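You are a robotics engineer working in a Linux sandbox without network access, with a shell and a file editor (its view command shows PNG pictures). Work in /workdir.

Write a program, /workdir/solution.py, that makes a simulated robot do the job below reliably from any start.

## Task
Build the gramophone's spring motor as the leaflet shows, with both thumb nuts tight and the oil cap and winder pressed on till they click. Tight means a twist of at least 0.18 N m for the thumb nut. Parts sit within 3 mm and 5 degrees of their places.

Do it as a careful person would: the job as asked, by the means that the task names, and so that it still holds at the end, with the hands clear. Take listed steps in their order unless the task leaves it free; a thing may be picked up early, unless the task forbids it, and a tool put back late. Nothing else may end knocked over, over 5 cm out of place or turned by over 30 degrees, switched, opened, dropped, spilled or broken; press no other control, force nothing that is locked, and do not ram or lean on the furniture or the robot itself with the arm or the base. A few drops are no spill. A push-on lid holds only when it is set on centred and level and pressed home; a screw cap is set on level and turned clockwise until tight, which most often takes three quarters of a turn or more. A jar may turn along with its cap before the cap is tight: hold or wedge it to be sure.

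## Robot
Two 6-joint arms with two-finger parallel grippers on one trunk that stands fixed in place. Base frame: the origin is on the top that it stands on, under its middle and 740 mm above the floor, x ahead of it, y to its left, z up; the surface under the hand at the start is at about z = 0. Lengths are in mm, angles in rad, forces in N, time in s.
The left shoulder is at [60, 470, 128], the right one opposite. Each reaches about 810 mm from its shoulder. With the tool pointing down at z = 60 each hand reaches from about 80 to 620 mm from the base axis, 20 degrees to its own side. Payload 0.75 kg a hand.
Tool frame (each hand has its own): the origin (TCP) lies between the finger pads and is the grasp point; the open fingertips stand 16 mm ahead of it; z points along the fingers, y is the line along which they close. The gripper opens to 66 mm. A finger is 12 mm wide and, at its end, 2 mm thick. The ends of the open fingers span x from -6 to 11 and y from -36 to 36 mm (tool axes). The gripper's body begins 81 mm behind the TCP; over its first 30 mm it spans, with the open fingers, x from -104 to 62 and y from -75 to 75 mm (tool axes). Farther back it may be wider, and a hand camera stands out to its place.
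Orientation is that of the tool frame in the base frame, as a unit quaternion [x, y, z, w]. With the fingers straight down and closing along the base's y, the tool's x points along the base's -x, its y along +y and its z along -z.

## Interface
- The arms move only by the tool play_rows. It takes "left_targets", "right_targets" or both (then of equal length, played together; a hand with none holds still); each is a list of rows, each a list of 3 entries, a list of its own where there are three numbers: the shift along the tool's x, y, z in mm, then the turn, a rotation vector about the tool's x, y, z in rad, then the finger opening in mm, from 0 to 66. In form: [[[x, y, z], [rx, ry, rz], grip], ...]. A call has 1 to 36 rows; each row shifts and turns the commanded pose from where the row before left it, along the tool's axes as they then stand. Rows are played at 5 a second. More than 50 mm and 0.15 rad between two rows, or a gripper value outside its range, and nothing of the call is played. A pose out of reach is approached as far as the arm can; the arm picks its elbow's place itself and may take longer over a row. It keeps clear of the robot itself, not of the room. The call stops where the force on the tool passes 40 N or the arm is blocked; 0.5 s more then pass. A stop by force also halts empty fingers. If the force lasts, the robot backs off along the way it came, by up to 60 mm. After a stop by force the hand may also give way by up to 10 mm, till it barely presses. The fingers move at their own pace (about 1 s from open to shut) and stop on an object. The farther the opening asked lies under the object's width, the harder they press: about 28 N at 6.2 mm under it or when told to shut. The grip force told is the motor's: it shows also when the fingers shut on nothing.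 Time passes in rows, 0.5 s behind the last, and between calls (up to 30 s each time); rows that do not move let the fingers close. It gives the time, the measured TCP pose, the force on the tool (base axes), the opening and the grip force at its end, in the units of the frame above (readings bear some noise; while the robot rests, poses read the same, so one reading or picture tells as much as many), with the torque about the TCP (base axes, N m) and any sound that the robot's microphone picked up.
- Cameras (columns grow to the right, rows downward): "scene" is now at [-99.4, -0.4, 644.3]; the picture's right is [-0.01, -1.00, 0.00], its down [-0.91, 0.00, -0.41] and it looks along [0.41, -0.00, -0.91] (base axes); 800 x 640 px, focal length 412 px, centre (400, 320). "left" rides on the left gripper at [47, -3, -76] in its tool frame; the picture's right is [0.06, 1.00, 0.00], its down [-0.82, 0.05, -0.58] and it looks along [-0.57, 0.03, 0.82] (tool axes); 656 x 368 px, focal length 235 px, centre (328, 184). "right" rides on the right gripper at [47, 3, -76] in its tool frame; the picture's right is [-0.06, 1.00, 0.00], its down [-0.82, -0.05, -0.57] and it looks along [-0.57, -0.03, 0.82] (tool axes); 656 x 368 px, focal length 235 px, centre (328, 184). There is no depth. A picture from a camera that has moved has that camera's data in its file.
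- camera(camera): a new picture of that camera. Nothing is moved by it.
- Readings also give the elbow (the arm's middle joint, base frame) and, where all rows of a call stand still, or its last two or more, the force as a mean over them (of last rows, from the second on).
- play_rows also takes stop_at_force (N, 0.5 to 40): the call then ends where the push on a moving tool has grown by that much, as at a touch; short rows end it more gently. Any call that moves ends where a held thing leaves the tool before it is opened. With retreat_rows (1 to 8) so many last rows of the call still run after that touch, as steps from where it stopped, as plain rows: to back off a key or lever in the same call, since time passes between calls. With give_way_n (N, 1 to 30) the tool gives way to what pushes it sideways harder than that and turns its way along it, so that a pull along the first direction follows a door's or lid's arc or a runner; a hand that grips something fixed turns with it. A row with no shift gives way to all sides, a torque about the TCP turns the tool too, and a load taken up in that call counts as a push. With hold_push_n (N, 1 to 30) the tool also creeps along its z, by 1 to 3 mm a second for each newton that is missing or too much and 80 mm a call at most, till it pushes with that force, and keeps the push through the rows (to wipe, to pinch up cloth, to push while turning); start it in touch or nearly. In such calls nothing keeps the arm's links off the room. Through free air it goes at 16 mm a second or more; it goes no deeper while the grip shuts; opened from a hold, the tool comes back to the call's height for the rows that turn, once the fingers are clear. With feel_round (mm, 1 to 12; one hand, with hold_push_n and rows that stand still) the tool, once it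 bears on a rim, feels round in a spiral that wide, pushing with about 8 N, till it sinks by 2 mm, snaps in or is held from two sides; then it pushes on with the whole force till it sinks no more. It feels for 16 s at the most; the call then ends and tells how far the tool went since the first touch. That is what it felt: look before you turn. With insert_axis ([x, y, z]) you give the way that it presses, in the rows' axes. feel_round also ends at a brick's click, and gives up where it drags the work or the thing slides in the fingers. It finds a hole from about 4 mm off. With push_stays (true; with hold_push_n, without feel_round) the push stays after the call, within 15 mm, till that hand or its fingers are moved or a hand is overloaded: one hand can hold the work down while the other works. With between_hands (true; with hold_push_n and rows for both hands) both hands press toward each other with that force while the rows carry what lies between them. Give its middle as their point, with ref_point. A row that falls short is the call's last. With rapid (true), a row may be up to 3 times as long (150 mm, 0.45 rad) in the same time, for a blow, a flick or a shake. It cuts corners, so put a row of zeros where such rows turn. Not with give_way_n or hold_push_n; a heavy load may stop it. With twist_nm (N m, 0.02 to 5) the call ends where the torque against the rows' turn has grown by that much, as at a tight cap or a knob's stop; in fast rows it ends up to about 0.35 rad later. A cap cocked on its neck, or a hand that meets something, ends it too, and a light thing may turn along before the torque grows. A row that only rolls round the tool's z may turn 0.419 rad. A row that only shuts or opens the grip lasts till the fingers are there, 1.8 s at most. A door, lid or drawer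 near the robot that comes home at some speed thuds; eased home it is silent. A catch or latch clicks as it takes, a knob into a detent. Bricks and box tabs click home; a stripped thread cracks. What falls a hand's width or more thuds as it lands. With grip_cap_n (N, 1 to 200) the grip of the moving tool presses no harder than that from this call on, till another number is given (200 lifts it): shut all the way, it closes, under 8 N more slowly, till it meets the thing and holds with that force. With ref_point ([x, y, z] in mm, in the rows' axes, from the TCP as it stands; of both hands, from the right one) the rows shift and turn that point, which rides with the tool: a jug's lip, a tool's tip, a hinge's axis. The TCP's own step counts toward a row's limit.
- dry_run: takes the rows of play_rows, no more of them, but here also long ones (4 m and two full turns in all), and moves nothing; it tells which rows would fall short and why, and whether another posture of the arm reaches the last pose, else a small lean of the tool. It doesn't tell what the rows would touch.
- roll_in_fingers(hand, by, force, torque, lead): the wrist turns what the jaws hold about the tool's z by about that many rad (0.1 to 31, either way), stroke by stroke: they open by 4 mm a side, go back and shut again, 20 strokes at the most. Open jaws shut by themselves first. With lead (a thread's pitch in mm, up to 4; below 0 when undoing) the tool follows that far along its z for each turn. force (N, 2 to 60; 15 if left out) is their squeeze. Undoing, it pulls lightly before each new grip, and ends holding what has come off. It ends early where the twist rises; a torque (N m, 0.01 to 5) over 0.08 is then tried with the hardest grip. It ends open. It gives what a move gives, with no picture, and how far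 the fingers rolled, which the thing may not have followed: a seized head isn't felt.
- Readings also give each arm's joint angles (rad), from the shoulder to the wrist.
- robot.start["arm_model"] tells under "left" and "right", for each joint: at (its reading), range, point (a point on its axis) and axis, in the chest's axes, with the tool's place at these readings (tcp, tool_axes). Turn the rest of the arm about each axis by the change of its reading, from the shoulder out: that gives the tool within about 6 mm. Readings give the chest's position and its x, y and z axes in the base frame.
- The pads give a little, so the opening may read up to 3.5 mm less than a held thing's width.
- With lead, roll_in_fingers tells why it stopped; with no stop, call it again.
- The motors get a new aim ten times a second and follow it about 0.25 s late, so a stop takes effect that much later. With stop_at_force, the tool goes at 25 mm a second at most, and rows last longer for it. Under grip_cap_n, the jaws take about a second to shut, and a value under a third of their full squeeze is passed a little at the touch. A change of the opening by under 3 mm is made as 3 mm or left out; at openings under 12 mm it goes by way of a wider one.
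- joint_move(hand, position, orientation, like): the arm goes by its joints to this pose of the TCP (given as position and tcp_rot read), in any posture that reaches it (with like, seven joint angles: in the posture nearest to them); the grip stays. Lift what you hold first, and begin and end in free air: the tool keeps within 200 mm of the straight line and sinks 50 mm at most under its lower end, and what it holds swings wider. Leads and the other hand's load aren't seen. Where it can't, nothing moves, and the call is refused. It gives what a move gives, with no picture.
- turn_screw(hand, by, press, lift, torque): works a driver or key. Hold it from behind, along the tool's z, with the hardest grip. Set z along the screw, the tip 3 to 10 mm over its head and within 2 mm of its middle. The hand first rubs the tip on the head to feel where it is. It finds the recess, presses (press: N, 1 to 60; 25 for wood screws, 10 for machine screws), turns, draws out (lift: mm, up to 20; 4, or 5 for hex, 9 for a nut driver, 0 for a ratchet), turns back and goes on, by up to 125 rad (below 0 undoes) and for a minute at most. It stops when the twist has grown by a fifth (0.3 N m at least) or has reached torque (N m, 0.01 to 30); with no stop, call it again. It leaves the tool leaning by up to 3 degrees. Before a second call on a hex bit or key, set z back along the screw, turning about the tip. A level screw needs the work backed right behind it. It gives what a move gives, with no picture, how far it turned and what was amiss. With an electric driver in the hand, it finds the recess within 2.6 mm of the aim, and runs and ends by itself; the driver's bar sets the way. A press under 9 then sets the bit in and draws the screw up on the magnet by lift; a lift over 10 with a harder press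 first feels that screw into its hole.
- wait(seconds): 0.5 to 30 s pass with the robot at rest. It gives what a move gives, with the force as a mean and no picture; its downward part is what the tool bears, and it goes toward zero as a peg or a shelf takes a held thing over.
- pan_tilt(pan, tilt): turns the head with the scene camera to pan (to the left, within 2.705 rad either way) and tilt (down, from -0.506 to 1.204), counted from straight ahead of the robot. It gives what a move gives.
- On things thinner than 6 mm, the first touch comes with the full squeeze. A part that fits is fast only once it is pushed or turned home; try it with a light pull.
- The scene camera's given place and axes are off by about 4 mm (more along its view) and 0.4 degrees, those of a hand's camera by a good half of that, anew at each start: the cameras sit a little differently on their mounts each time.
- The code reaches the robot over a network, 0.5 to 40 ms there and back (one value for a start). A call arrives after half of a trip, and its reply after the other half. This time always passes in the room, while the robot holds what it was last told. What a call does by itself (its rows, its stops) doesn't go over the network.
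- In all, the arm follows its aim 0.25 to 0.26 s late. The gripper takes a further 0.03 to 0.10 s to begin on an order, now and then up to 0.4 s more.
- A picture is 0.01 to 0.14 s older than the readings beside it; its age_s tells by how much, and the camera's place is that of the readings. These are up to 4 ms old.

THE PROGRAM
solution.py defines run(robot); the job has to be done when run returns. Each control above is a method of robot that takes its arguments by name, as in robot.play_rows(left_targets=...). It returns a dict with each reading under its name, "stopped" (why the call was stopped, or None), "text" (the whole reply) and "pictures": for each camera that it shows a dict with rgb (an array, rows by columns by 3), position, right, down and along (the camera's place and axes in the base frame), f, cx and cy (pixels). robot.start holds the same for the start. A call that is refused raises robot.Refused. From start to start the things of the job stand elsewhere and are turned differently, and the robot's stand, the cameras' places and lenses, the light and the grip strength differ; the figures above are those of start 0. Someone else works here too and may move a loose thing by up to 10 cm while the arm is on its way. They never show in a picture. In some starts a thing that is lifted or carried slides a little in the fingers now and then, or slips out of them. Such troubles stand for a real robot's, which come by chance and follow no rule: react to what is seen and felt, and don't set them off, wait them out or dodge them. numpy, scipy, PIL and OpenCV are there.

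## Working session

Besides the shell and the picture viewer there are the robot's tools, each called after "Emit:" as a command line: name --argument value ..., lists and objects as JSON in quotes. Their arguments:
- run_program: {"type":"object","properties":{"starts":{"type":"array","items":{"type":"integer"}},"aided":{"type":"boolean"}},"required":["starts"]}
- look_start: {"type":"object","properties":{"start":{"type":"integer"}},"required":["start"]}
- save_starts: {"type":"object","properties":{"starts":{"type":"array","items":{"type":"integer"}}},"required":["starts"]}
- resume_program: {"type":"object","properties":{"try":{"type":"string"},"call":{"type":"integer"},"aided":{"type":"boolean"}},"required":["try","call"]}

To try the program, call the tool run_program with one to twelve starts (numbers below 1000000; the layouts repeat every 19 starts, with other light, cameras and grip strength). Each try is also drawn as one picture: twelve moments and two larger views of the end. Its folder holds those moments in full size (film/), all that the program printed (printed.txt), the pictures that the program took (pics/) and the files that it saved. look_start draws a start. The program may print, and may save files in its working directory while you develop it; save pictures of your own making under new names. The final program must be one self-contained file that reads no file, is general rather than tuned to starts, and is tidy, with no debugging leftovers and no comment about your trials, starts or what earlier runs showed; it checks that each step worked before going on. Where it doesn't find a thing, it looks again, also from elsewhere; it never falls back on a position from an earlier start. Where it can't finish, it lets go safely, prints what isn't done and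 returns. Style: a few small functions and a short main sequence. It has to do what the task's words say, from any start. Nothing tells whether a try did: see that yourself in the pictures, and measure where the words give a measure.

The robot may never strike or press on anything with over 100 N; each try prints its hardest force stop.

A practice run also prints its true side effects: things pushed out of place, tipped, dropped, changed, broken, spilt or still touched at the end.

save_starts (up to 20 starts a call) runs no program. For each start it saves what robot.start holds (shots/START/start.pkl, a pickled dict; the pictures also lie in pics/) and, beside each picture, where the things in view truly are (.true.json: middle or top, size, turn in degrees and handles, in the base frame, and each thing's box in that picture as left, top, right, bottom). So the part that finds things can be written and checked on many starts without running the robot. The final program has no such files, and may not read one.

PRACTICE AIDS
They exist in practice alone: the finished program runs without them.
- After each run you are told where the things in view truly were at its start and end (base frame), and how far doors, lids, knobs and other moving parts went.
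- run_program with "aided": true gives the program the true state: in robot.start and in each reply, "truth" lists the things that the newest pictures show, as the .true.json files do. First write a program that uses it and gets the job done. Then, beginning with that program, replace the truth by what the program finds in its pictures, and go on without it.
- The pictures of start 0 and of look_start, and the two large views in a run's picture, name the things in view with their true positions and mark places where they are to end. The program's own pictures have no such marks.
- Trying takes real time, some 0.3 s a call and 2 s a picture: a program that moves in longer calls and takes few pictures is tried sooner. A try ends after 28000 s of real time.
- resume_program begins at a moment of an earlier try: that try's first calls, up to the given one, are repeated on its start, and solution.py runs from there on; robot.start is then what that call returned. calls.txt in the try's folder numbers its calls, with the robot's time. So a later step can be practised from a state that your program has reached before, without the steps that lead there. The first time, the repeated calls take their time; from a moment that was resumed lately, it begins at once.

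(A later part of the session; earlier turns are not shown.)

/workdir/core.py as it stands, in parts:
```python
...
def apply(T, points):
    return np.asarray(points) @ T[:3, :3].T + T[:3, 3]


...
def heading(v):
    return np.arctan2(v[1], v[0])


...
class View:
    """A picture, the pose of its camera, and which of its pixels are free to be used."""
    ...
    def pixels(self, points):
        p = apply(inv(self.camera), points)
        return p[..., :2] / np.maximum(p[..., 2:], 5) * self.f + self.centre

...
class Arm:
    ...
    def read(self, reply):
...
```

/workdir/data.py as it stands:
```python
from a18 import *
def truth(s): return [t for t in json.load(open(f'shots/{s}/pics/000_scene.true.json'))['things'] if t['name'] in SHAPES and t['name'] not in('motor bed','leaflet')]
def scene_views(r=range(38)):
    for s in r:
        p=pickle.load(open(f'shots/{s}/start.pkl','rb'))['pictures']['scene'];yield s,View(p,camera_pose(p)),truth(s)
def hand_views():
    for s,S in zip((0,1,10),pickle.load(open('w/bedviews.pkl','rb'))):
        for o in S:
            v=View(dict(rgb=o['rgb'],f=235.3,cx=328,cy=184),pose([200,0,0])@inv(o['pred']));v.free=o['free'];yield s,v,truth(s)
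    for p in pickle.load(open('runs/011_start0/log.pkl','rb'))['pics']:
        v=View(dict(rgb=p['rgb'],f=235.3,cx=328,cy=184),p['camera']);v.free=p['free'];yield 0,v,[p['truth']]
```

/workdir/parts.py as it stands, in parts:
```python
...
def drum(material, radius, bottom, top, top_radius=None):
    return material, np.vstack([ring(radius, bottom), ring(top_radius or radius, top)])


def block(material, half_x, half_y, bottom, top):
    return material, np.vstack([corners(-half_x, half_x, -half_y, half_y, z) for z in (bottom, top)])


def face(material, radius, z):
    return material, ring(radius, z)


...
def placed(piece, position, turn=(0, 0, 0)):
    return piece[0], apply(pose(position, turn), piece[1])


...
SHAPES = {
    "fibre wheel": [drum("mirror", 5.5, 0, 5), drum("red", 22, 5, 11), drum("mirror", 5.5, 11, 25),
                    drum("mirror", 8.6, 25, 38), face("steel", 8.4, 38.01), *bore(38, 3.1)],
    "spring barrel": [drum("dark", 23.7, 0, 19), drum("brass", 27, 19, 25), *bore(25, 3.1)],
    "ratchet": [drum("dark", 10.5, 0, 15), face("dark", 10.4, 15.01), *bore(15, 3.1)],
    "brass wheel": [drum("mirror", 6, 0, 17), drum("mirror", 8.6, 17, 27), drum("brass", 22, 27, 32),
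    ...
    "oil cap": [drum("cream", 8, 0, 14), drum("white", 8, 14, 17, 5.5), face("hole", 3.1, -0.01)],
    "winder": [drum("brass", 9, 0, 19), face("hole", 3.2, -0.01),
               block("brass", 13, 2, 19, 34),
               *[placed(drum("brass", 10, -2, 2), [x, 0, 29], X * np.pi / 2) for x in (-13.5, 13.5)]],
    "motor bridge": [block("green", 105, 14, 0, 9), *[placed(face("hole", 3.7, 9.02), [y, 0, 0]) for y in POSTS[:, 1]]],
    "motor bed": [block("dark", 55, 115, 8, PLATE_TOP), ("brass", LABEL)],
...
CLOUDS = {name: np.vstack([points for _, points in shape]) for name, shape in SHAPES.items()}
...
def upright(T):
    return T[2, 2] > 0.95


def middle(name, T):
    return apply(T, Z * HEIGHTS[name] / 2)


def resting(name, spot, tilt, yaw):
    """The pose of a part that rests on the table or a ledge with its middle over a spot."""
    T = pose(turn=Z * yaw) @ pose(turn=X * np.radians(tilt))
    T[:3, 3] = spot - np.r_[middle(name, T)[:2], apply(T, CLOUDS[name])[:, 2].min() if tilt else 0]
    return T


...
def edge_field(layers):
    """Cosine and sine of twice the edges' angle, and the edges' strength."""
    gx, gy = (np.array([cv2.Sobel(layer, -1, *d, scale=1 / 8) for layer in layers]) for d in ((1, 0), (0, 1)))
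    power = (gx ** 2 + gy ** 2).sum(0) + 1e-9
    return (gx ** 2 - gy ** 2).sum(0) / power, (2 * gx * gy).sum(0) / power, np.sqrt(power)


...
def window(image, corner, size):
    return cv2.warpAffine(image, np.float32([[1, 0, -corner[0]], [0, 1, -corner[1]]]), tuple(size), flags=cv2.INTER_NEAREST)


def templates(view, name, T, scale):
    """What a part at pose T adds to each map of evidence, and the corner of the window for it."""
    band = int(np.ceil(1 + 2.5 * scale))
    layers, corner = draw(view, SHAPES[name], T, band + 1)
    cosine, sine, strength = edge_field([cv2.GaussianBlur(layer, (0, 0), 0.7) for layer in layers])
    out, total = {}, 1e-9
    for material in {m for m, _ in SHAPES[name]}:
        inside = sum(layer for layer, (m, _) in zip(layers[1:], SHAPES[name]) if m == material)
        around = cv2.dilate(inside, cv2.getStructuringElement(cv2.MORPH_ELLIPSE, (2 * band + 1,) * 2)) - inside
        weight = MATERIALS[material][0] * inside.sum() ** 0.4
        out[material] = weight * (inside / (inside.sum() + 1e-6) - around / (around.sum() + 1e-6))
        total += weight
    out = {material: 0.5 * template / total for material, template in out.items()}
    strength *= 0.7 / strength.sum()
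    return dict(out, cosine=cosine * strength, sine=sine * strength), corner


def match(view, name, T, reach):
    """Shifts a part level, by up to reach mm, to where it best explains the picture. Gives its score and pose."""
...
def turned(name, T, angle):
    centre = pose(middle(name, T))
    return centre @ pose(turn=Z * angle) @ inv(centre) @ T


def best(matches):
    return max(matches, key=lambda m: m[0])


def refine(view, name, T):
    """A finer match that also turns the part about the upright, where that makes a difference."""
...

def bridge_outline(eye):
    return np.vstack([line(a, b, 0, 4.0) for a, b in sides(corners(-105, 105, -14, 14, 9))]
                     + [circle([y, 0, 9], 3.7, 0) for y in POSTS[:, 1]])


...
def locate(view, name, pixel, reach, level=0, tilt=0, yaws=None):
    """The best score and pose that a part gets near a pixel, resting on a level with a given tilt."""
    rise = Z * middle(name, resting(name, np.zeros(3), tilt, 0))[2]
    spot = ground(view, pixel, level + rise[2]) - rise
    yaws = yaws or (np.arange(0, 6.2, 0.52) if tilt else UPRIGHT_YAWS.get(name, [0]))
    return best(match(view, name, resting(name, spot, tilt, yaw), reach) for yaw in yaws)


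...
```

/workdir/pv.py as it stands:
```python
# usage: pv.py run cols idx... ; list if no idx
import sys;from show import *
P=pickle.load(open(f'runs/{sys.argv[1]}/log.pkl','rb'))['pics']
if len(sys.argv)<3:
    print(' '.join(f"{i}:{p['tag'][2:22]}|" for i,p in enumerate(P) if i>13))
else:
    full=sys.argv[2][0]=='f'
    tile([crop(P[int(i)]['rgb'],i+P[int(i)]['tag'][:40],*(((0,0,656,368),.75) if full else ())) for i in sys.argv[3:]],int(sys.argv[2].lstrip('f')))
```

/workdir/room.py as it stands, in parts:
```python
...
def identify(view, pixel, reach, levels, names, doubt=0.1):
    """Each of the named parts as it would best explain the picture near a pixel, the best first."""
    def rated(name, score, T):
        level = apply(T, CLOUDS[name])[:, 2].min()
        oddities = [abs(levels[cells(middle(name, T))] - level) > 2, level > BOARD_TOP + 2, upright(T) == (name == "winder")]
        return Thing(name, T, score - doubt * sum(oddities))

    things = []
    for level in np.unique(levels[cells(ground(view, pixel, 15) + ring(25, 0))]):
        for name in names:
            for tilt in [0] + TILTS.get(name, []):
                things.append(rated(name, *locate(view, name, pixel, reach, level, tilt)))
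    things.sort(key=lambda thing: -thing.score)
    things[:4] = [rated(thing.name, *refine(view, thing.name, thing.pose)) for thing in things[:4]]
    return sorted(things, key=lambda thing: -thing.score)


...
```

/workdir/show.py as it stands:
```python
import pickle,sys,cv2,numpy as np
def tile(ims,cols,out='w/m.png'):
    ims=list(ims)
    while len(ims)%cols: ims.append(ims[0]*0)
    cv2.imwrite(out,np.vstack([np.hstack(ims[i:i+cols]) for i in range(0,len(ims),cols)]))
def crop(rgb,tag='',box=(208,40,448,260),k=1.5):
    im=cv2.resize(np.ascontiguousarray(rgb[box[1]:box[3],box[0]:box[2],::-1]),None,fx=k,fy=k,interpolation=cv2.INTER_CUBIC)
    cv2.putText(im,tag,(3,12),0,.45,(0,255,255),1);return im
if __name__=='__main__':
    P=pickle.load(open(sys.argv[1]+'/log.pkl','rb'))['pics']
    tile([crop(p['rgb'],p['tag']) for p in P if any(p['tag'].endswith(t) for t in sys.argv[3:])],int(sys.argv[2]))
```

```bash
cd /workdir; ls runs/017_start0 | grep state | tr '\n' ' '; cat runs/017_start0/log.txt | grep -vE "^(sight|survey|inspect r|inspect t)" | cut -c1-330 | head -72; python pv.py 017_start0
```

```text
state10_449.pkl state11_523.pkl state12_597.pkl state8_346.pkl state9_413.pkl ===== rubber cushion 0 346
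reach rubber cushion right [ 386.1 -228.5   -0. ] yaw -210.0 lean 0.0 room 4
table at -0.42 [-3.3 -2.7  6.7] None
closed 17.2 8.9 20 [ 3.   0.8 18.3]
set aside rubber cushion [315.   0.   0.] 0
   down [315.5  -0.3  -1.8] [ 0.  -0.7  9. ]
reach rubber cushion left [315.2  -1.9   0. ] yaw -60.0 lean 0.0 room 4
table at 1.27 [-0.5 -0.9  1.6] None
closed 17.2 7.5 20 [ 3.9 -0.3 17.1]
in hand 0.49 [ 1.6  0.1  0.  -0.  -0.  -0. ] ([-2.0, 3.0, -2.0], 1)
near [ 0.5  0.3  0.1 -0.   0.1] z 93.87 F [ 0.5 -1.6  2.5] 17.2
sunk [-0.2  0.4  1.2  0.5  0. ] z 82.06 F [ 0.2 -0.8  3.7] 17.8
seated [ 0.2 -0.9 -0.1  0.   0.1] z 68.44 F [ 0.2  0.  11.6] 18.3
===== rubber cushion 5 413
reach rubber cushion right [ 193.9 -342.2   -0. ] yaw 15.0 lean 0.0 room 4
table at 1.99 [ 0.9 -0.1  2.9] None
closed 17.4 8.0 20 [ 4.9 -0.6 18.2]
in hand 0.49 [-0.6  0.1  0.  -0.   0.   0. ] ([0.0, 5.0, -2.0], 2)
near [ 0.3  0.1  0.   0.  -0.1] z 92.73 F [-0.3  0.8 -0.3] 17.2
sunk [ 0.2 -1.4 -1.3  0.8 -0.2] z 81.32 F [-1.7 -4.4  2.7] 18.0
seated [ 0.2 -0.8 -0.3  0.  -0. ] z 66.8 F [ 0.  -2.   9.5] 18.1
===== thumb nut 0 449
reach thumb nut right [393.1 -26.4   0. ] yaw -210.0 lean 0.0 room 4
table at -0.12 [-1.7 -1.5  2.7] None
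closed 25.3 28.2 26 [ 1.4  0.1 17.9]
set aside thumb nut [315.   0.   0.] 0
   down [314.9  -0.6  -1.8] [-0.8 -1.1 11.1]
reach thumb nut left [315.7  -1.6  -0. ] yaw -60.0 lean 0.0 room 4
table at 1.31 [ 1.8 -3.2  3.1] None
closed 25.3 28.2 26 [ 2.2  0.  18.8]
in hand 0.6 [-1.9  0.1  0.  -0.  -0.  -0. ] ([-2.0, 1.0, -1.0], 1)
near [-0.4  0.4 -0.1 -0.  -0.1] z 94.02 F [ 0.7 -0.8  3.2] 25.3
sunk [-0.2  1.8  1.2  0.4 -0. ] z 84.66 F [-2.1  5.3  8.5] 25.3
rolled [   1.5   -1.2    0.7    2.5 -126.2] z 82.61 F [-1.4  1.9 -0.1] 40.4 ('fingers rolled', 8.151) ('strokes', 9)
rolled [   1.9   -1.7    0.8    2.3 -124.1] z 81.95 F [0.2 0.  0.4] 39.9 ('fingers rolled', 15.708) ('strokes', 6)
rolled [ -0.8   1.7   2.7   2.2 -47.4] z 82.97 F [ 0.1 -0.6 -0.4] 65.4 ('stopped', 'the twist at the wrist rose to the torque asked for') ('fingers rolled', 15.132) ('strokes', 7)
===== thumb nut 5 523
reach thumb nut right [ 132.3 -351.7   -0. ] yaw 75.0 lean 14.32 room 4
table at 1.48 [0.4 1.3 2.3] None
closed 25.2 28.0 26 [ 0.7 -0.4 17.3]
set aside thumb nut [315.   0.   0.] -1.57
   down [315.5  -0.9   1.6] [-1.6 -5.5 12.4]
reach thumb nut right [315.7  -1.6  -0. ] yaw 60.0 lean 0.0 room 4
table at 0.15 [2.6 3.9 4.7] None
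closed 25.2 28.0 26 [ 1.8  0.8 18.5]
in hand 0.52 [-0.1 -0.5  0.  -0.  -0.   0. ] ([0.0, 3.0, 1.0], 0)
near [ 0.   0.1  0.1 -0.1 -0.1] z 93.37 F [0.  4.1 0.5] 25.1
sunk [ 0.9 -0.6 -0.7  0.1 -0.2] z 86.96 F [-2.5 -3.2  7.2] 25.1
felt [ 0.1  0.1 -0.6  0.9  0.6] z 81.41 F [-2.3 -0.1  9. ] 24.6 ('the right tool went since the first touch', [0.1, 0.0, -2.5])
rolled [  -0.2   -1.3   -1.4   -0.3 -174.4] z 78.4 F [ 0.5  2.1 -0.2] 65.5 ('fingers rolled', 15.533) ('strokes', 6)
rolled [  -1.1    1.8   -1.7    0.  -106.8] z 75.49 F [ 1.2  1.9 -0.4] 66.0 ('fingers rolled', 11.432) ('strokes', 6)
rolled [ 0.2 -1.4 -1.2  0.8  9.7] z 74.54 F [-0.1  1.3 -0.8] 39.6 ('stopped', 'the twist at the wrist rose to the torque asked for') ('fingers rolled', 10.559) ('strokes', 6)
===== winder 1 597
reach winder right [ 155.  -167.8   14.4] yaw -193.31 lean 0.81 room 4
inspect winder [ -32.1  -10.    -0.    -0.     0.  -118.6] ['winder~14:0.57', 'winder0:0.33', 'oil cap0:0.32', 'turntab-0:0.15']
reach winder right [ 122.9 -177.8   14.4] yaw 47.51 lean 0.81 room 4
inspect winder [   4.4   34.3   -0.     0.     0.  -115.7] ['winder~14:0.64', 'winder0:0.37', 'oil cap0:0.26', 'turntab-0:0.12']
reach winder right [ 127.2 -143.4   14.4] yaw -68.8 lean 0.81 room 4
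inspect winder [  27.1  -24.3    0.    -0.     0.  -125.3] ['winder~14:0.71', 'winder0:0.32', 'oil cap0:0.19', 'turntab-0:0.14']
reach winder right [ 154.4 -167.7   14.4] yaw -194.75 lean 0.81 room 4
inspect winder [ -31.5   -9.9   -0.    -0.    -0.  -117.1] ['winder~14:0.56', 'winder0:0.33', 'oil cap0:0.32', 'turntab-0:0.15']
SETBACK the winder doesn't look the same from two sides
reach winder right [ 122.8 -177.6   14.4] yaw 47.51 lean 0.81 room 4
inspect winder [   4.2   34.3    0.     0.     0.  -115.7] ['winder~14:0.65', 'winder0:0.37', 'oil cap0:0.28', 'turntab-0:0.17']
reach winder right [ 127.  -143.3   14.4] yaw -68.8 lean 0.81 room 4
inspect winder [  27.6  -24.1    0.    -0.     0.  -125.3] ['winder~14:0.71', 'winder0:0.33', 'oil cap0:0.22', 'turntab-0:0.14']
reach winder right [ 154.6 -167.4   14.4] yaw -194.75 lean 0.81 room 4
inspect winder [ -31.2  -10.7    0.    -0.    -0.  -115.7] ['winder~14:0.56', 'winder0:0.34', 'oil cap0:0.33', 'turntab-0:0.15']
reach winder right [ 123.4 -178.1   14.4] yaw 48.94 lean 0.81 room 4
inspect winder [   3.7   34.7    0.     0.     0.  -117.1] ['winder~14:0.66', 'winder0:0.37', 'oil cap0:0.28', 'turntab-0:0.16']
SETBACK the winder doesn't look the same from two sides
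reach winder right [ 127.  -143.4   14.4] yaw -68.8 lean 0.81 room 4
14:inspect thumb nut [-| 15:table at -0.12 [-1.7| 16:reach thumb nut left| 17:inspect thumb nut [-| 18:table at 1.31 [ 1.8 | 19:closed 25.3 28.2 26 | 20:sunk [-0.2  1.8  1.2| 21:rolled [   1.5   -1.| 22:rolled [   1.9   -1.| 23:rolled [ -0.8   1.7 | 24:rolled [ -0.8   1.7 | 25:reach thumb nut righ| 26:inspect thumb nut [-| 27:table at 1.48 [0.4 1| 28:reach thumb nut righ| 29:inspect thumb nut [-| 30:table at 0.15 [2.6 3| 31:closed 25.2 28.0 26 | 32:felt [ 0.1  0.1 -0.6| 33:rolled [  -0.2   -1.| 34:rolled [  -1.1    1.| 35:rolled [ 0.2 -1.4 -1| 36:rolled [ 0.2 -1.4 -1| 37:reach winder right [| 38:reach winder right [| 39:reach winder right [| 40:reach winder right [| 41:reach winder right [| 42:reach winder right [| 43:reach winder right [| 44:reach winder right [| 45:reach winder right [| 46:reach winder right [| 47:reach winder right [| 48:reach winder right [| 49:reach winder right [| 50:reach winder right [| 51:reach winder right [| 52:reach winder right [| 53:reach winder right [| 54:reach winder right [| 55:reach winder right [| 56:reach winder right [| 57:reach winder right [| 58:reach winder right [| 59:reach winder right [| 60:reach winder right [|
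```

```bash
cd /workdir && python pv.py 017_start0 6 19 20 21 22 23 24 31 32 33 34 35 36 37 38 39 40 41 42; cat runs/017_start0/printed.txt | head -3; awk 'NR>=1' runs/017_start0/calls.txt | grep -B1 roll_in
```

```text
SETBACK winder the winder doesn't look the same from two sides
SETBACK winder the winder doesn't look the same from two sides
SETBACK winder the winder doesn't look the same from two sides
512 601.2 s camera
513 664.6 s roll_in_fingers
514 664.6 s camera
515 726.7 s roll_in_fingers
516 726.7 s camera
517 817.7 s roll_in_fingers
--
586 907.8 s camera
587 982.2 s roll_in_fingers
588 982.2 s camera
589 1069.4 s roll_in_fingers
590 1069.4 s camera
591 1127.9 s roll_in_fingers
```

View /workdir/w/m.png

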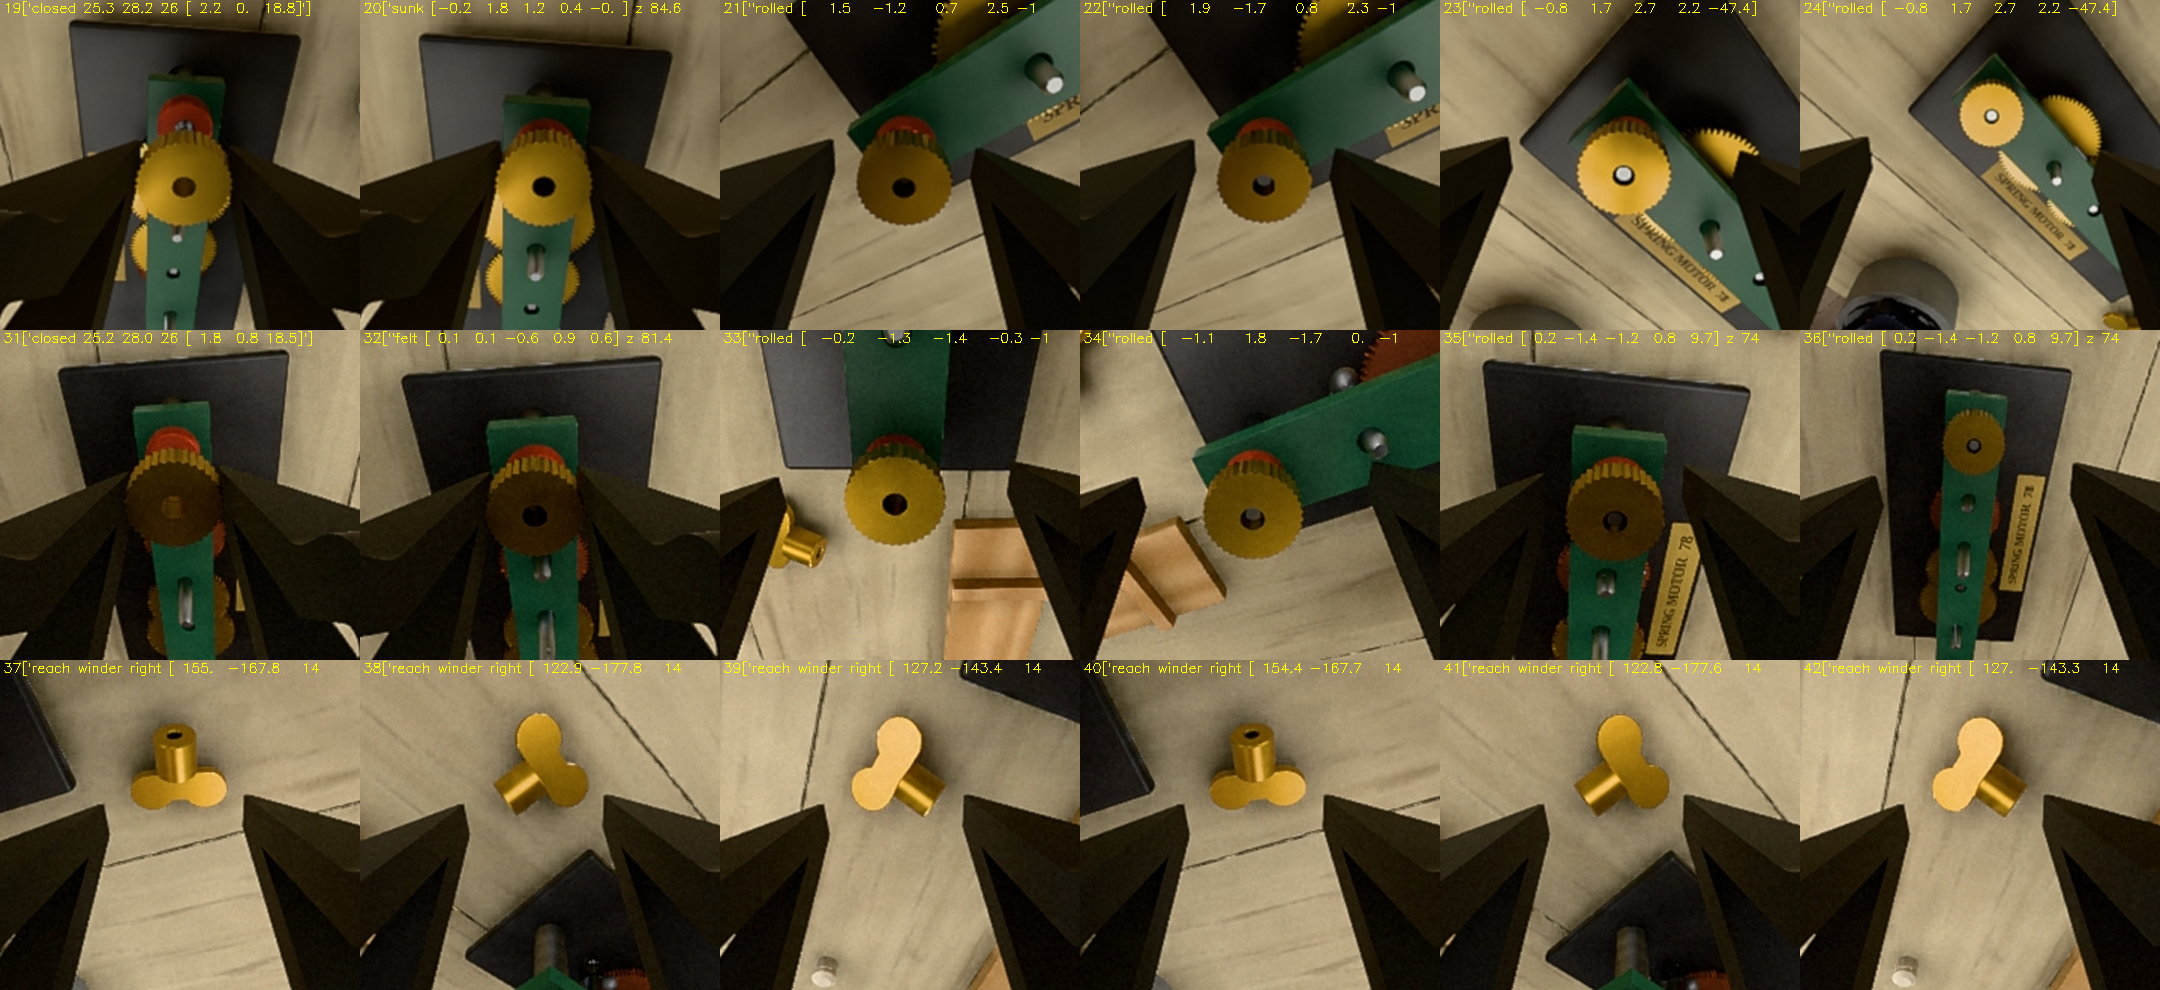

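```bash
cd /workdir
cat > b3.py <<'E'
from data import *
from job import *
from show import *
np.set_printoptions(precision=2, suppress=True, linewidth=200)
P=pickle.load(open('runs/017_start0/log.pkl','rb'))['pics'];ims=[]
print([t for t in P[36]['truth'] if 'nut' in t['name']],[t for t in P[37]['truth'] if 'winder' in t['name']])
def over(v,name,T,k=5,r=60):
    c=np.int32(v.pixels(middle(name,T)));im=cv2.resize(v.rgb[...,::-1],None,fx=k,fy=k,interpolation=cv2.INTER_CUBIC)
    for _,p in SHAPES[name]: cv2.polylines(im,[cv2.convexHull(np.int32((v.pixels(apply(T,p))+.5)*k))],True,(255,0,0))
    return window(im,(c-r)*k,(2*r*k,)*2)
for p in P[37:40]:
  v=View(dict(rgb=p['rgb'],f=235.3,cx=328,cy=184),p['camera']);v.free=p['free']
  px=v.pixels(np.array([137,-164,9.]))
  R=[locate(v,'winder',px,16,0,108,[y]) for y in np.arange(0,6.2,.52)];print(np.array([r[0] for r in R]))
  s,T=refine(v,'winder',best(R)[1]);print(s,np.degrees(heading(T[:3,0])));ims.append(over(v,'winder',T,r=45))
tile(ims,3)
E
python b3.py
```

```text
[{'name': 'thumb nut', 'centre': [200.0, -89.0, 84.0], 'size': [26.0, 26.0, 13.0], 'yaw': -96.0, 'tilt': 0, 'foot_top_z': [78.0, 91.0]}, {'name': 'thumb nut', 'centre': [199.0, 91.0, 84.0], 'size': [26.0, 26.0, 13.0], 'yaw': -52.0, 'tilt': 0, 'foot_top_z': [78.0, 91.0]}] [{'name': 'winder', 'centre': [138.0, -161.0, 9.0], 'size': [47.0, 19.0, 39.0], 'yaw': -103.0, 'tilt': 108, 'foot_top_z': [-7.0, 24.0]}]
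[0.45 0.41 0.27 0.28 0.36 0.49 0.31 0.26 0.39 0.47 0.28 0.29]
0.5662448406219482 137.5098708313976
[0.3  0.49 0.25 0.28 0.31 0.33 0.29 0.3  0.36 0.46 0.27 0.28]
0.6385306119918823 21.199438419840465
[0.27 0.3  0.24 0.21 0.33 0.29 0.27 0.29 0.32 0.4  0.26 0.25]
0.7106766700744629 -104.74730226921828
```

View /workdir/w/m.png

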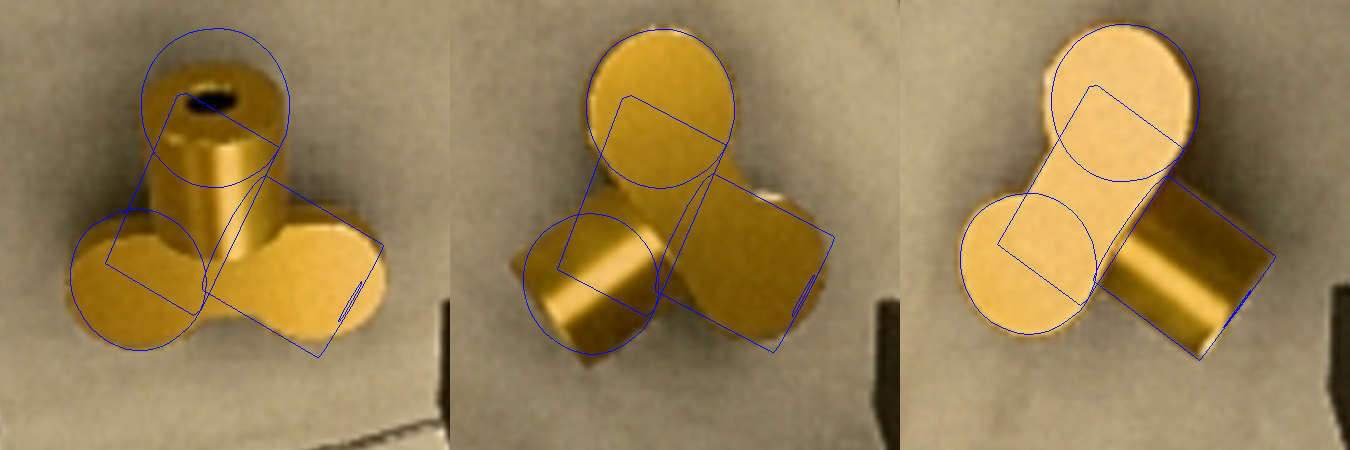

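```bash
cd /workdir && python - <<'E'
s=open('parts.py').read()
s=s.replace('''    cosine, sine, strength = edge_field([cv2.GaussianBlur(layer, (0, 0), 0.7) for layer in layers])
''','''    edged = layers[:-3] if name == "winder" else layers  # the three pieces of its wings are one seamless plate
    cosine, sine, strength = edge_field([cv2.GaussianBlur(layer, (0, 0), 0.7) for layer in edged])
''')
open('parts.py','w').write(s)
E
cat > b4.py <<'E'
exec(open('b3.py').read().split("for p in P[37")[0])
import parts
from scipy.optimize import minimize
V=[]
for p in P[37:40]:
  v=View(dict(rgb=p['rgb'],f=235.3,cx=328,cy=184),p['camera']);v.free=p['free'];V.append(v)
def shape(x):
    r,h,t,wx,wr,wz,b0,b1=x[:8]
    SHAPES['winder'][:]=[drum("brass", r, 0, h), face("hole", 3.2, -0.01),block("brass", wx, t, b0, b1),*[placed(drum("brass", wr, -t, t), [s*wx, 0, wz], X * np.pi / 2) for s in (-1,1)]]
    CLOUDS['winder']=np.vstack([p for _,p in SHAPES['winder']])
def poses(x): return [match(v,'winder',resting('winder',np.array([135,-163,0.]),x[9],np.radians(x[8])),6) for v in V]
def f(x):
    shape(x);return -sum(m[0] for m in poses(x))
x=np.array([9.3,19,2.5,13.5,10,29,20,35,-104,108.]);st=np.array([.4,1,.7,.5,.4,.7,1,1,2,2])
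fx=f(x);print(fx)
for k in range(5):
  for i in range(9):
    for s in (1,-1):
      while 1:
        y=x.copy();y[i]+=s*st[i];fy=f(y)
        if fy<fx: x,fx=y,fy
        else: break
  st*=.7
print(x,fx);shape(x);M=poses(x);print([(round(m[0],2),m[1][:3,3]) for m in M])
tile([over(v,'winder',m[1],r=45) for v,m in zip(V,M)],3)
for v in V:
  px=v.pixels(np.array([137,-164,9.]))
  print([ (round(s,2),int(np.degrees(heading(T[:3,0])))) for s,T in [refine(v,'winder',locate(v,'winder',px,16,0,108,list(y+np.arange(0,2,.52)))[1]) for y in (0,2.09,4.19)]])
E
python b4.py | tail -7
```

```text
[{'name': 'thumb nut', 'centre': [200.0, -89.0, 84.0], 'size': [26.0, 26.0, 13.0], 'yaw': -96.0, 'tilt': 0, 'foot_top_z': [78.0, 91.0]}, {'name': 'thumb nut', 'centre': [199.0, 91.0, 84.0], 'size': [26.0, 26.0, 13.0], 'yaw': -52.0, 'tilt': 0, 'foot_top_z': [78.0, 91.0]}] [{'name': 'winder', 'centre': [138.0, -161.0, 9.0], 'size': [47.0, 19.0, 39.0], 'yaw': -103.0, 'tilt': 108, 'foot_top_z': [-7.0, 24.0]}]
-2.5194751620292664
[   8.9    18.06    2.18   13.12   10.22   28.76   18.3    33.51 -103.23  108.  ] -2.6482146978378296
[(0.9, array([ 154.33, -167.04,   14.12])), (0.91, array([ 154.58, -167.37,   14.12])), (0.83, array([ 154.24, -167.18,   14.12]))]
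[(0.64, 15), (0.64, 138), (0.9, -103)]
[(0.72, 21), (0.56, 138), (0.91, -103)]
[(0.46, 18), (0.62, 131), (0.83, -103)]
```

View /workdir/w/m.png

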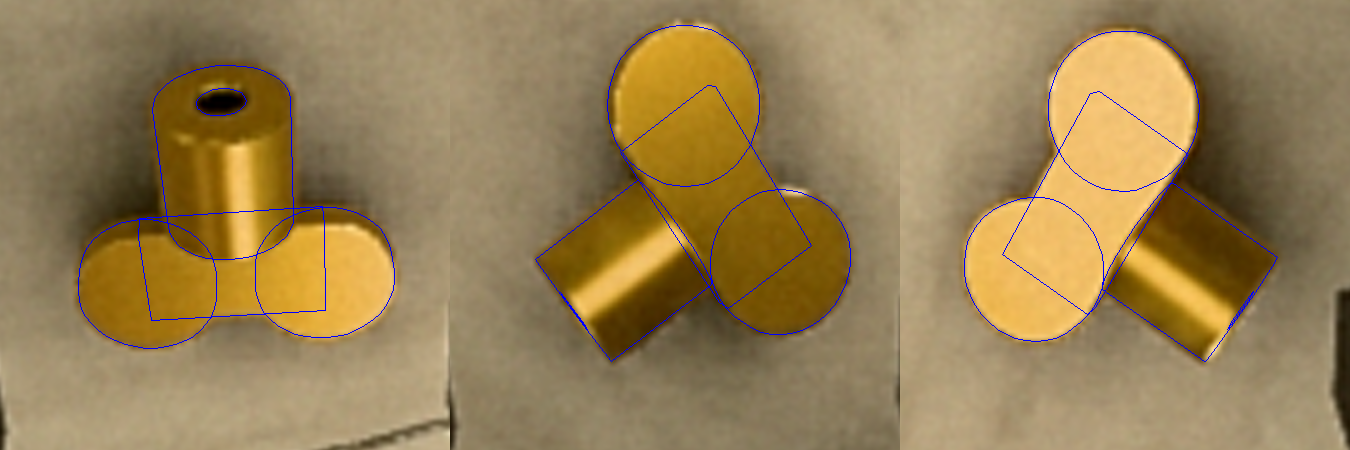

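```bash
cd /workdir && python - <<'E'
s=open('parts.py').read()
a=s.index('    "winder": [drum');b=s.index('    "motor bridge": [block')
s=s[:a]+'''    "winder": [drum("brass", 9, 0, 18), face("hole", 3.2, -0.01), block("brass", 13, 2.2, 18.3, 33.5),
               *[placed(drum("brass", 10.2, -2.2, 2.2), [x, 0, 28.8], X * np.pi / 2) for x in (-13.2, 13.2)]],
'''+s[b:]
s=s.replace('''def bridge_outline''','''def refine_widely(view, name, T):
    """As refine, but a lying winder, whose three lobes look much alike, is tried all three ways round."""
    turns = (0, 2.09, -2.09) if name == "winder" and not upright(T) else (0,)
    return best(refine(view, name, match(view, name, turned(name, T, a), 6)[1] if a else T) for a in turns)


def bridge_outline''')
open('parts.py','w').write(s)
s=open('room.py').read()
s=s.replace("*refine(view, thing.name, thing.pose)) for thing in things[:4]]","*refine_widely(view, thing.name, thing.pose)) for thing in things[:4]]")
open('room.py','w').write(s)
E
echo runs/017_start0/state12_597.pkl > resume.txt; sed -n '595,599p' runs/017_start0/calls.txt
```

```text
595 1130.7 s play_rows
596 1131.6 s play_rows
597 1131.6 s camera
598 1131.6 s dry_run
599 1135.9 s play_rows
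```

Emit:
resume_program --try "017_start0" --call 597 --aided true

```text
start 0: the program ran to its end; ended at 1292 s after 129 calls; force stops 0; side effects: none; picture: runs/018_start0/film.png
truly, at the start (base frame, mm): fibre wheel middle [18.0, 273.0, 19.0], turned 120.0 degrees; spring barrel middle [96.0, 95.0, 13.0], turned -15.0 degrees; brass wheel middle [282.0, 345.0, 20.0], turned -173.0 degrees; ratchet middle [161.0, 238.0, 8.0], turned -18.0 degrees; governor middle [363.0, 176.0, 20.0], turned 136.0 degrees; motor bridge middle [266.0, -257.0, 27.0], turned -87.0 degrees; pillar middle [89.0, -235.0, 21.0], turned -4.0 degrees; rubber cushion middle [197.0, -339.0, 5.0], turned -19.0 degrees; pillar middle [131.0, -220.0, 21.0], turned -170.0 degrees; rubber cushion middle [388.0, -223.0, 5.0], turned -20.0 degrees; turntable hub middle [311.0, 86.0, 9.0], turned -33.0 degrees; thumb nut middle [136.0, -349.0, 7.0], turned -10.0 degrees; thumb nut middle [391.0, -21.0, 7.0], turned 88.0 degrees; oil cap middle [131.0, -309.0, 9.0], turned -166.0 degrees; winder middle [138.0, -161.0, 9.0], turned -103.0 degrees; wheel board middle [280.0, 245.0, 13.0], turned -90.0 degrees
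truly, at the end (base frame, mm): fibre wheel middle [199.0, -22.0, 37.0], turned 135.0 degrees; spring barrel middle [199.0, 46.0, 31.0], turned -60.0 degrees; brass wheel middle [199.0, 10.0, 38.0], turned 127.0 degrees; governor middle [197.0, -52.0, 38.0], turned 91.0 degrees; motor bridge middle [199.0, 0.0, 64.0], turned -90.0 degrees; pillar middle [200.0, -89.0, 39.0], turned -8.0 degrees; rubber cushion middle [200.0, -89.0, 73.0], turned 68.0 degrees; pillar middle [199.0, 91.0, 39.0], turned 174.0 degrees; rubber cushion middle [199.0, 91.0, 73.0], turned -112.0 degrees; turntable hub middle [199.0, -22.0, 77.0], turned -70.0 degrees; thumb nut middle [200.0, -89.0, 84.0], turned -96.0 degrees; thumb nut middle [199.0, 91.0, 84.0], turned -52.0 degrees; oil cap middle [200.0, -52.0, 78.0], turned -140.0 degrees; winder middle [199.0, 46.0, 89.0], turned 90.0 degrees; motor bed middle [199.0, 1.0, 48.0], turned -90.0 degrees; bridge rest middle [266.0, -257.0, 11.0], turned -87.0 degrees
```

```bash
cd /workdir; cat runs/018_start0/log.txt | cut -c1-300; python pv.py 018_start0 f4 0 1 2 3 4 5 6 7 8 9 10 11 17 18 19 20
```

```text
===== winder 1 597
survey 22 [] []
reach winder right [ 154.8 -167.    14.1] yaw -191.88 lean 0.81 room 4
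inspect winder [-0.4  0.2 -0.   0.   0.  -1.4] ['winder~14:0.88', 'winder0:0.36', 'oil cap0:0.32', 'turntab-0:0.14']
sight 0.88 [-0.2 -0.3  0. ]
sight 0.81 [-0.2 -0.   0. ]
closed 18.1 28.1 18 [11.6 -0.1 10.1]
present -0.35 [ 1.5  0.5  1.8  0.6 -1.1 -0.4]
reach winder left [230.1 109.  216.2] yaw -36.34 lean 0.0 room 4
sight 0.8 [-1.6 -1.8  1.4]
sight 0.85 [ 0.4  0.3 -1.4]
sight 0.83 [ 0.7 -0.1  0. ]
closed 4.0 28.2 4 [ 3.1 -0.5 38.6]
in hand 0.47 [ 0.7  0.3  0.  -0.  -0.  -0. ] ([-2.0, 4.0, 3.0], 0)
near [0.4 0.3 0.2 0.1 0.1] z 87.65 F [ 0.3 -0.6  2.2] 4.0
sunk [0.3 0.9 0.8 0.1 0.3] z 82.12 F [-1.6  6.2 12.6] 4.0
felt [-1.1 -0.2  1.   0.2  0.4] z 67.37 F [0.1 0.  2.8] 4.0 ('stopped', 'stopped in row 2 (left hand): it sank and bears again, or is held from two sides; the commanded pose is now the measured one') ('the left tool went since the first touch', [-1.4, -1.3, -14.6]) ('stopped in row 2 (left hand)', '
seated [-0.9 -0.6 -0.2  0.1 -0.1] z 67.56 F [ 1.8 -8.   1.3] 4.0
pressed [-0.3 -1.8 -1.6 -0.4 -0.1] z 67.01 F [-0.7  0.3 14.5] 4.0
pressed [-0.5 -1.8 -2.3 -0.5 -0. ] z 66.34 F [-3.7  6.6 24.9] 4.0 ('heard', 'snap')
pressed [-0.5 -2.  -2.6 -0.6 -0. ] z 66.41 F [-4.5 10.  32.7] 4.0
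===== turntable hub 3 654
survey 18 [] []
reach turntable hub left [313.9  81.7  -0. ] yaw -60.0 lean 0.0 room 4
inspect turntable hub [0. 0. 0. 0. 0. 0.] ['turntab-0:0.54', 'oil cap0:0.32']
sight 0.53 [-0.2  0.4  0. ]
table at 1.16 [ 0.9 -0.8  4.5] None
sight 0.6 [-0.1  0.2  0. ]
closed 28.9 28.3 30 [ 2.9 -0.2 16.9]
in hand 0.47 [-1. -0. -0.  0.  0.  0.] ([-2.0, 1.0, -1.0], 0)
near [-0.2 -0.2 -0.  -0.   0.1] z 97.8 F [ 0.5 -1.9 -0.5] 28.9
sunk [-0.1 -1.7  0.2  0.1  0.3] z 94.11 F [-1.9  5.1 10.3] 28.9
felt [ 0.2 -0.5  1.9  0.4 -0.3] z 89.76 F [ 0.1  3.  -1.4] 28.3 ('stopped', 'stopped in row 2 (left hand): it sank and bears again, or is held from two sides; the commanded pose is now the measured one') ('the left tool went since the first touch', [0.4, 0.7, -4.1]) ('stopped in row 2 (left hand)', 
seated [ 0.5 -0.5 -1.9 -0.5  0.1] z 89.62 F [-0.7  2.6 16. ] 28.3
===== oil cap 4 692
survey 19 [] []
reach oil cap right [ 127.7 -311.8    0. ] yaw 60.0 lean 0.0 room 4
inspect oil cap [-0.7  1.1  0.   0.   0.   0. ] ['oil cap0:0.68']
sight 0.67 [-0.2 -0.4  0. ]
sight 0.58 [0.1 0.3 0. ]
closed 15.1 28.6 16 [ 3.  -0.1 22.5]
in hand 0.25 [-0.3 -0.1 -0.  -0.  -0.  -0. ] ([-0.0, 4.0, -0.0], 0)
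near [-0.5  0.1 -0.3 -0.   0.1] z 82.09 F [0.  0.8 2.5] 15.1
sunk [-0.3  0.3 -0.9  0.4  0.2] z 70.4 F [0.  3.  4.8] 15.1
seated [-0.   0.7  0.5 -0.2  0.1] z 70.49 F [0.9 5.2 3.5] 15.1
pressed [-0.3  1.3  1.4 -0.5  0.2] z 69.42 F [-1.  -2.1 14.6] 15.1 ('heard', 'snap')
pressed [-0.1  4.8  2.5 -0.8  0.3] z 62.72 F [-1.6 -7.5 26.8] 14.8
pressed [-0.1  4.9  2.7 -0.9  0.3] z 62.69 F [-4.6 -9.4 32.5] 14.8Traceback (most recent call last):
  File "/workdir/pv.py", line 8, in <module>
    tile([crop(P[int(i)]['rgb'],i+P[int(i)]['tag'][:40],*(((0,0,656,368),.75) if full else ())) for i in sys.argv[3:]],int(sys.argv[2].lstrip('f')))
               ~^^^^^^^^
IndexError: list index out of range
```

View /workdir/w/m.png

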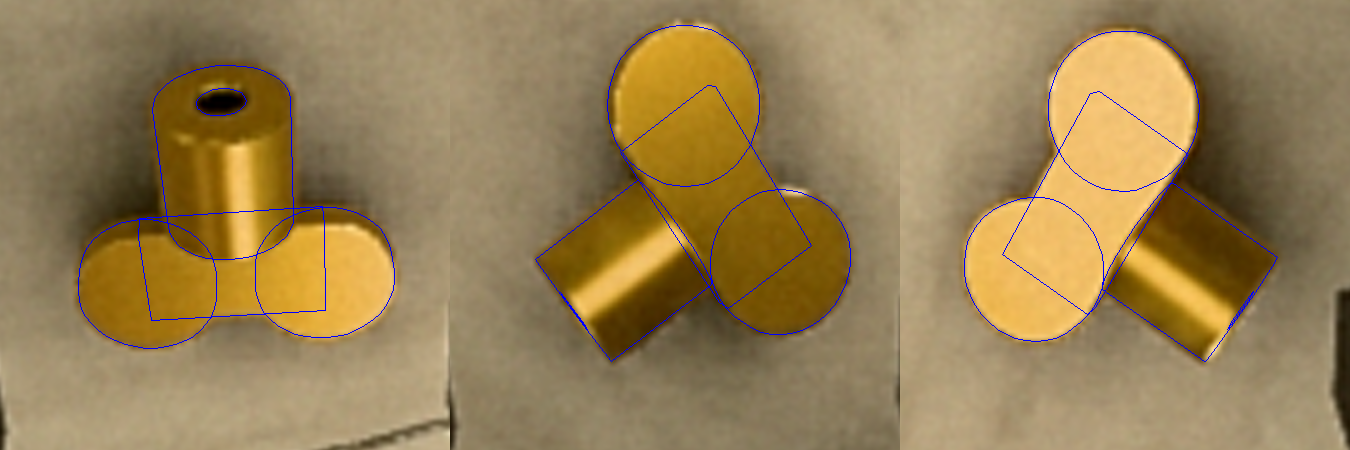

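```bash
cd /workdir
python pv.py 018_start0 f4 0 2 3 4 5 6 7 8 11 12 13 14 16 17 18 19 2>/dev/null || python pv.py 018_start0 f4 0 2 3 4 5 6 7 8 11 12 13 14 16 17 18; ls runs/018_start0/film
```

```text
00_414s.png
01_459s.png
02_484s.png
03_537s.png
04_597s.png
05_727s.png
06_818s.png
07_982s.png
08_1128s.png
09_1198s.png
10_1217s.png
11_1292s.png
```

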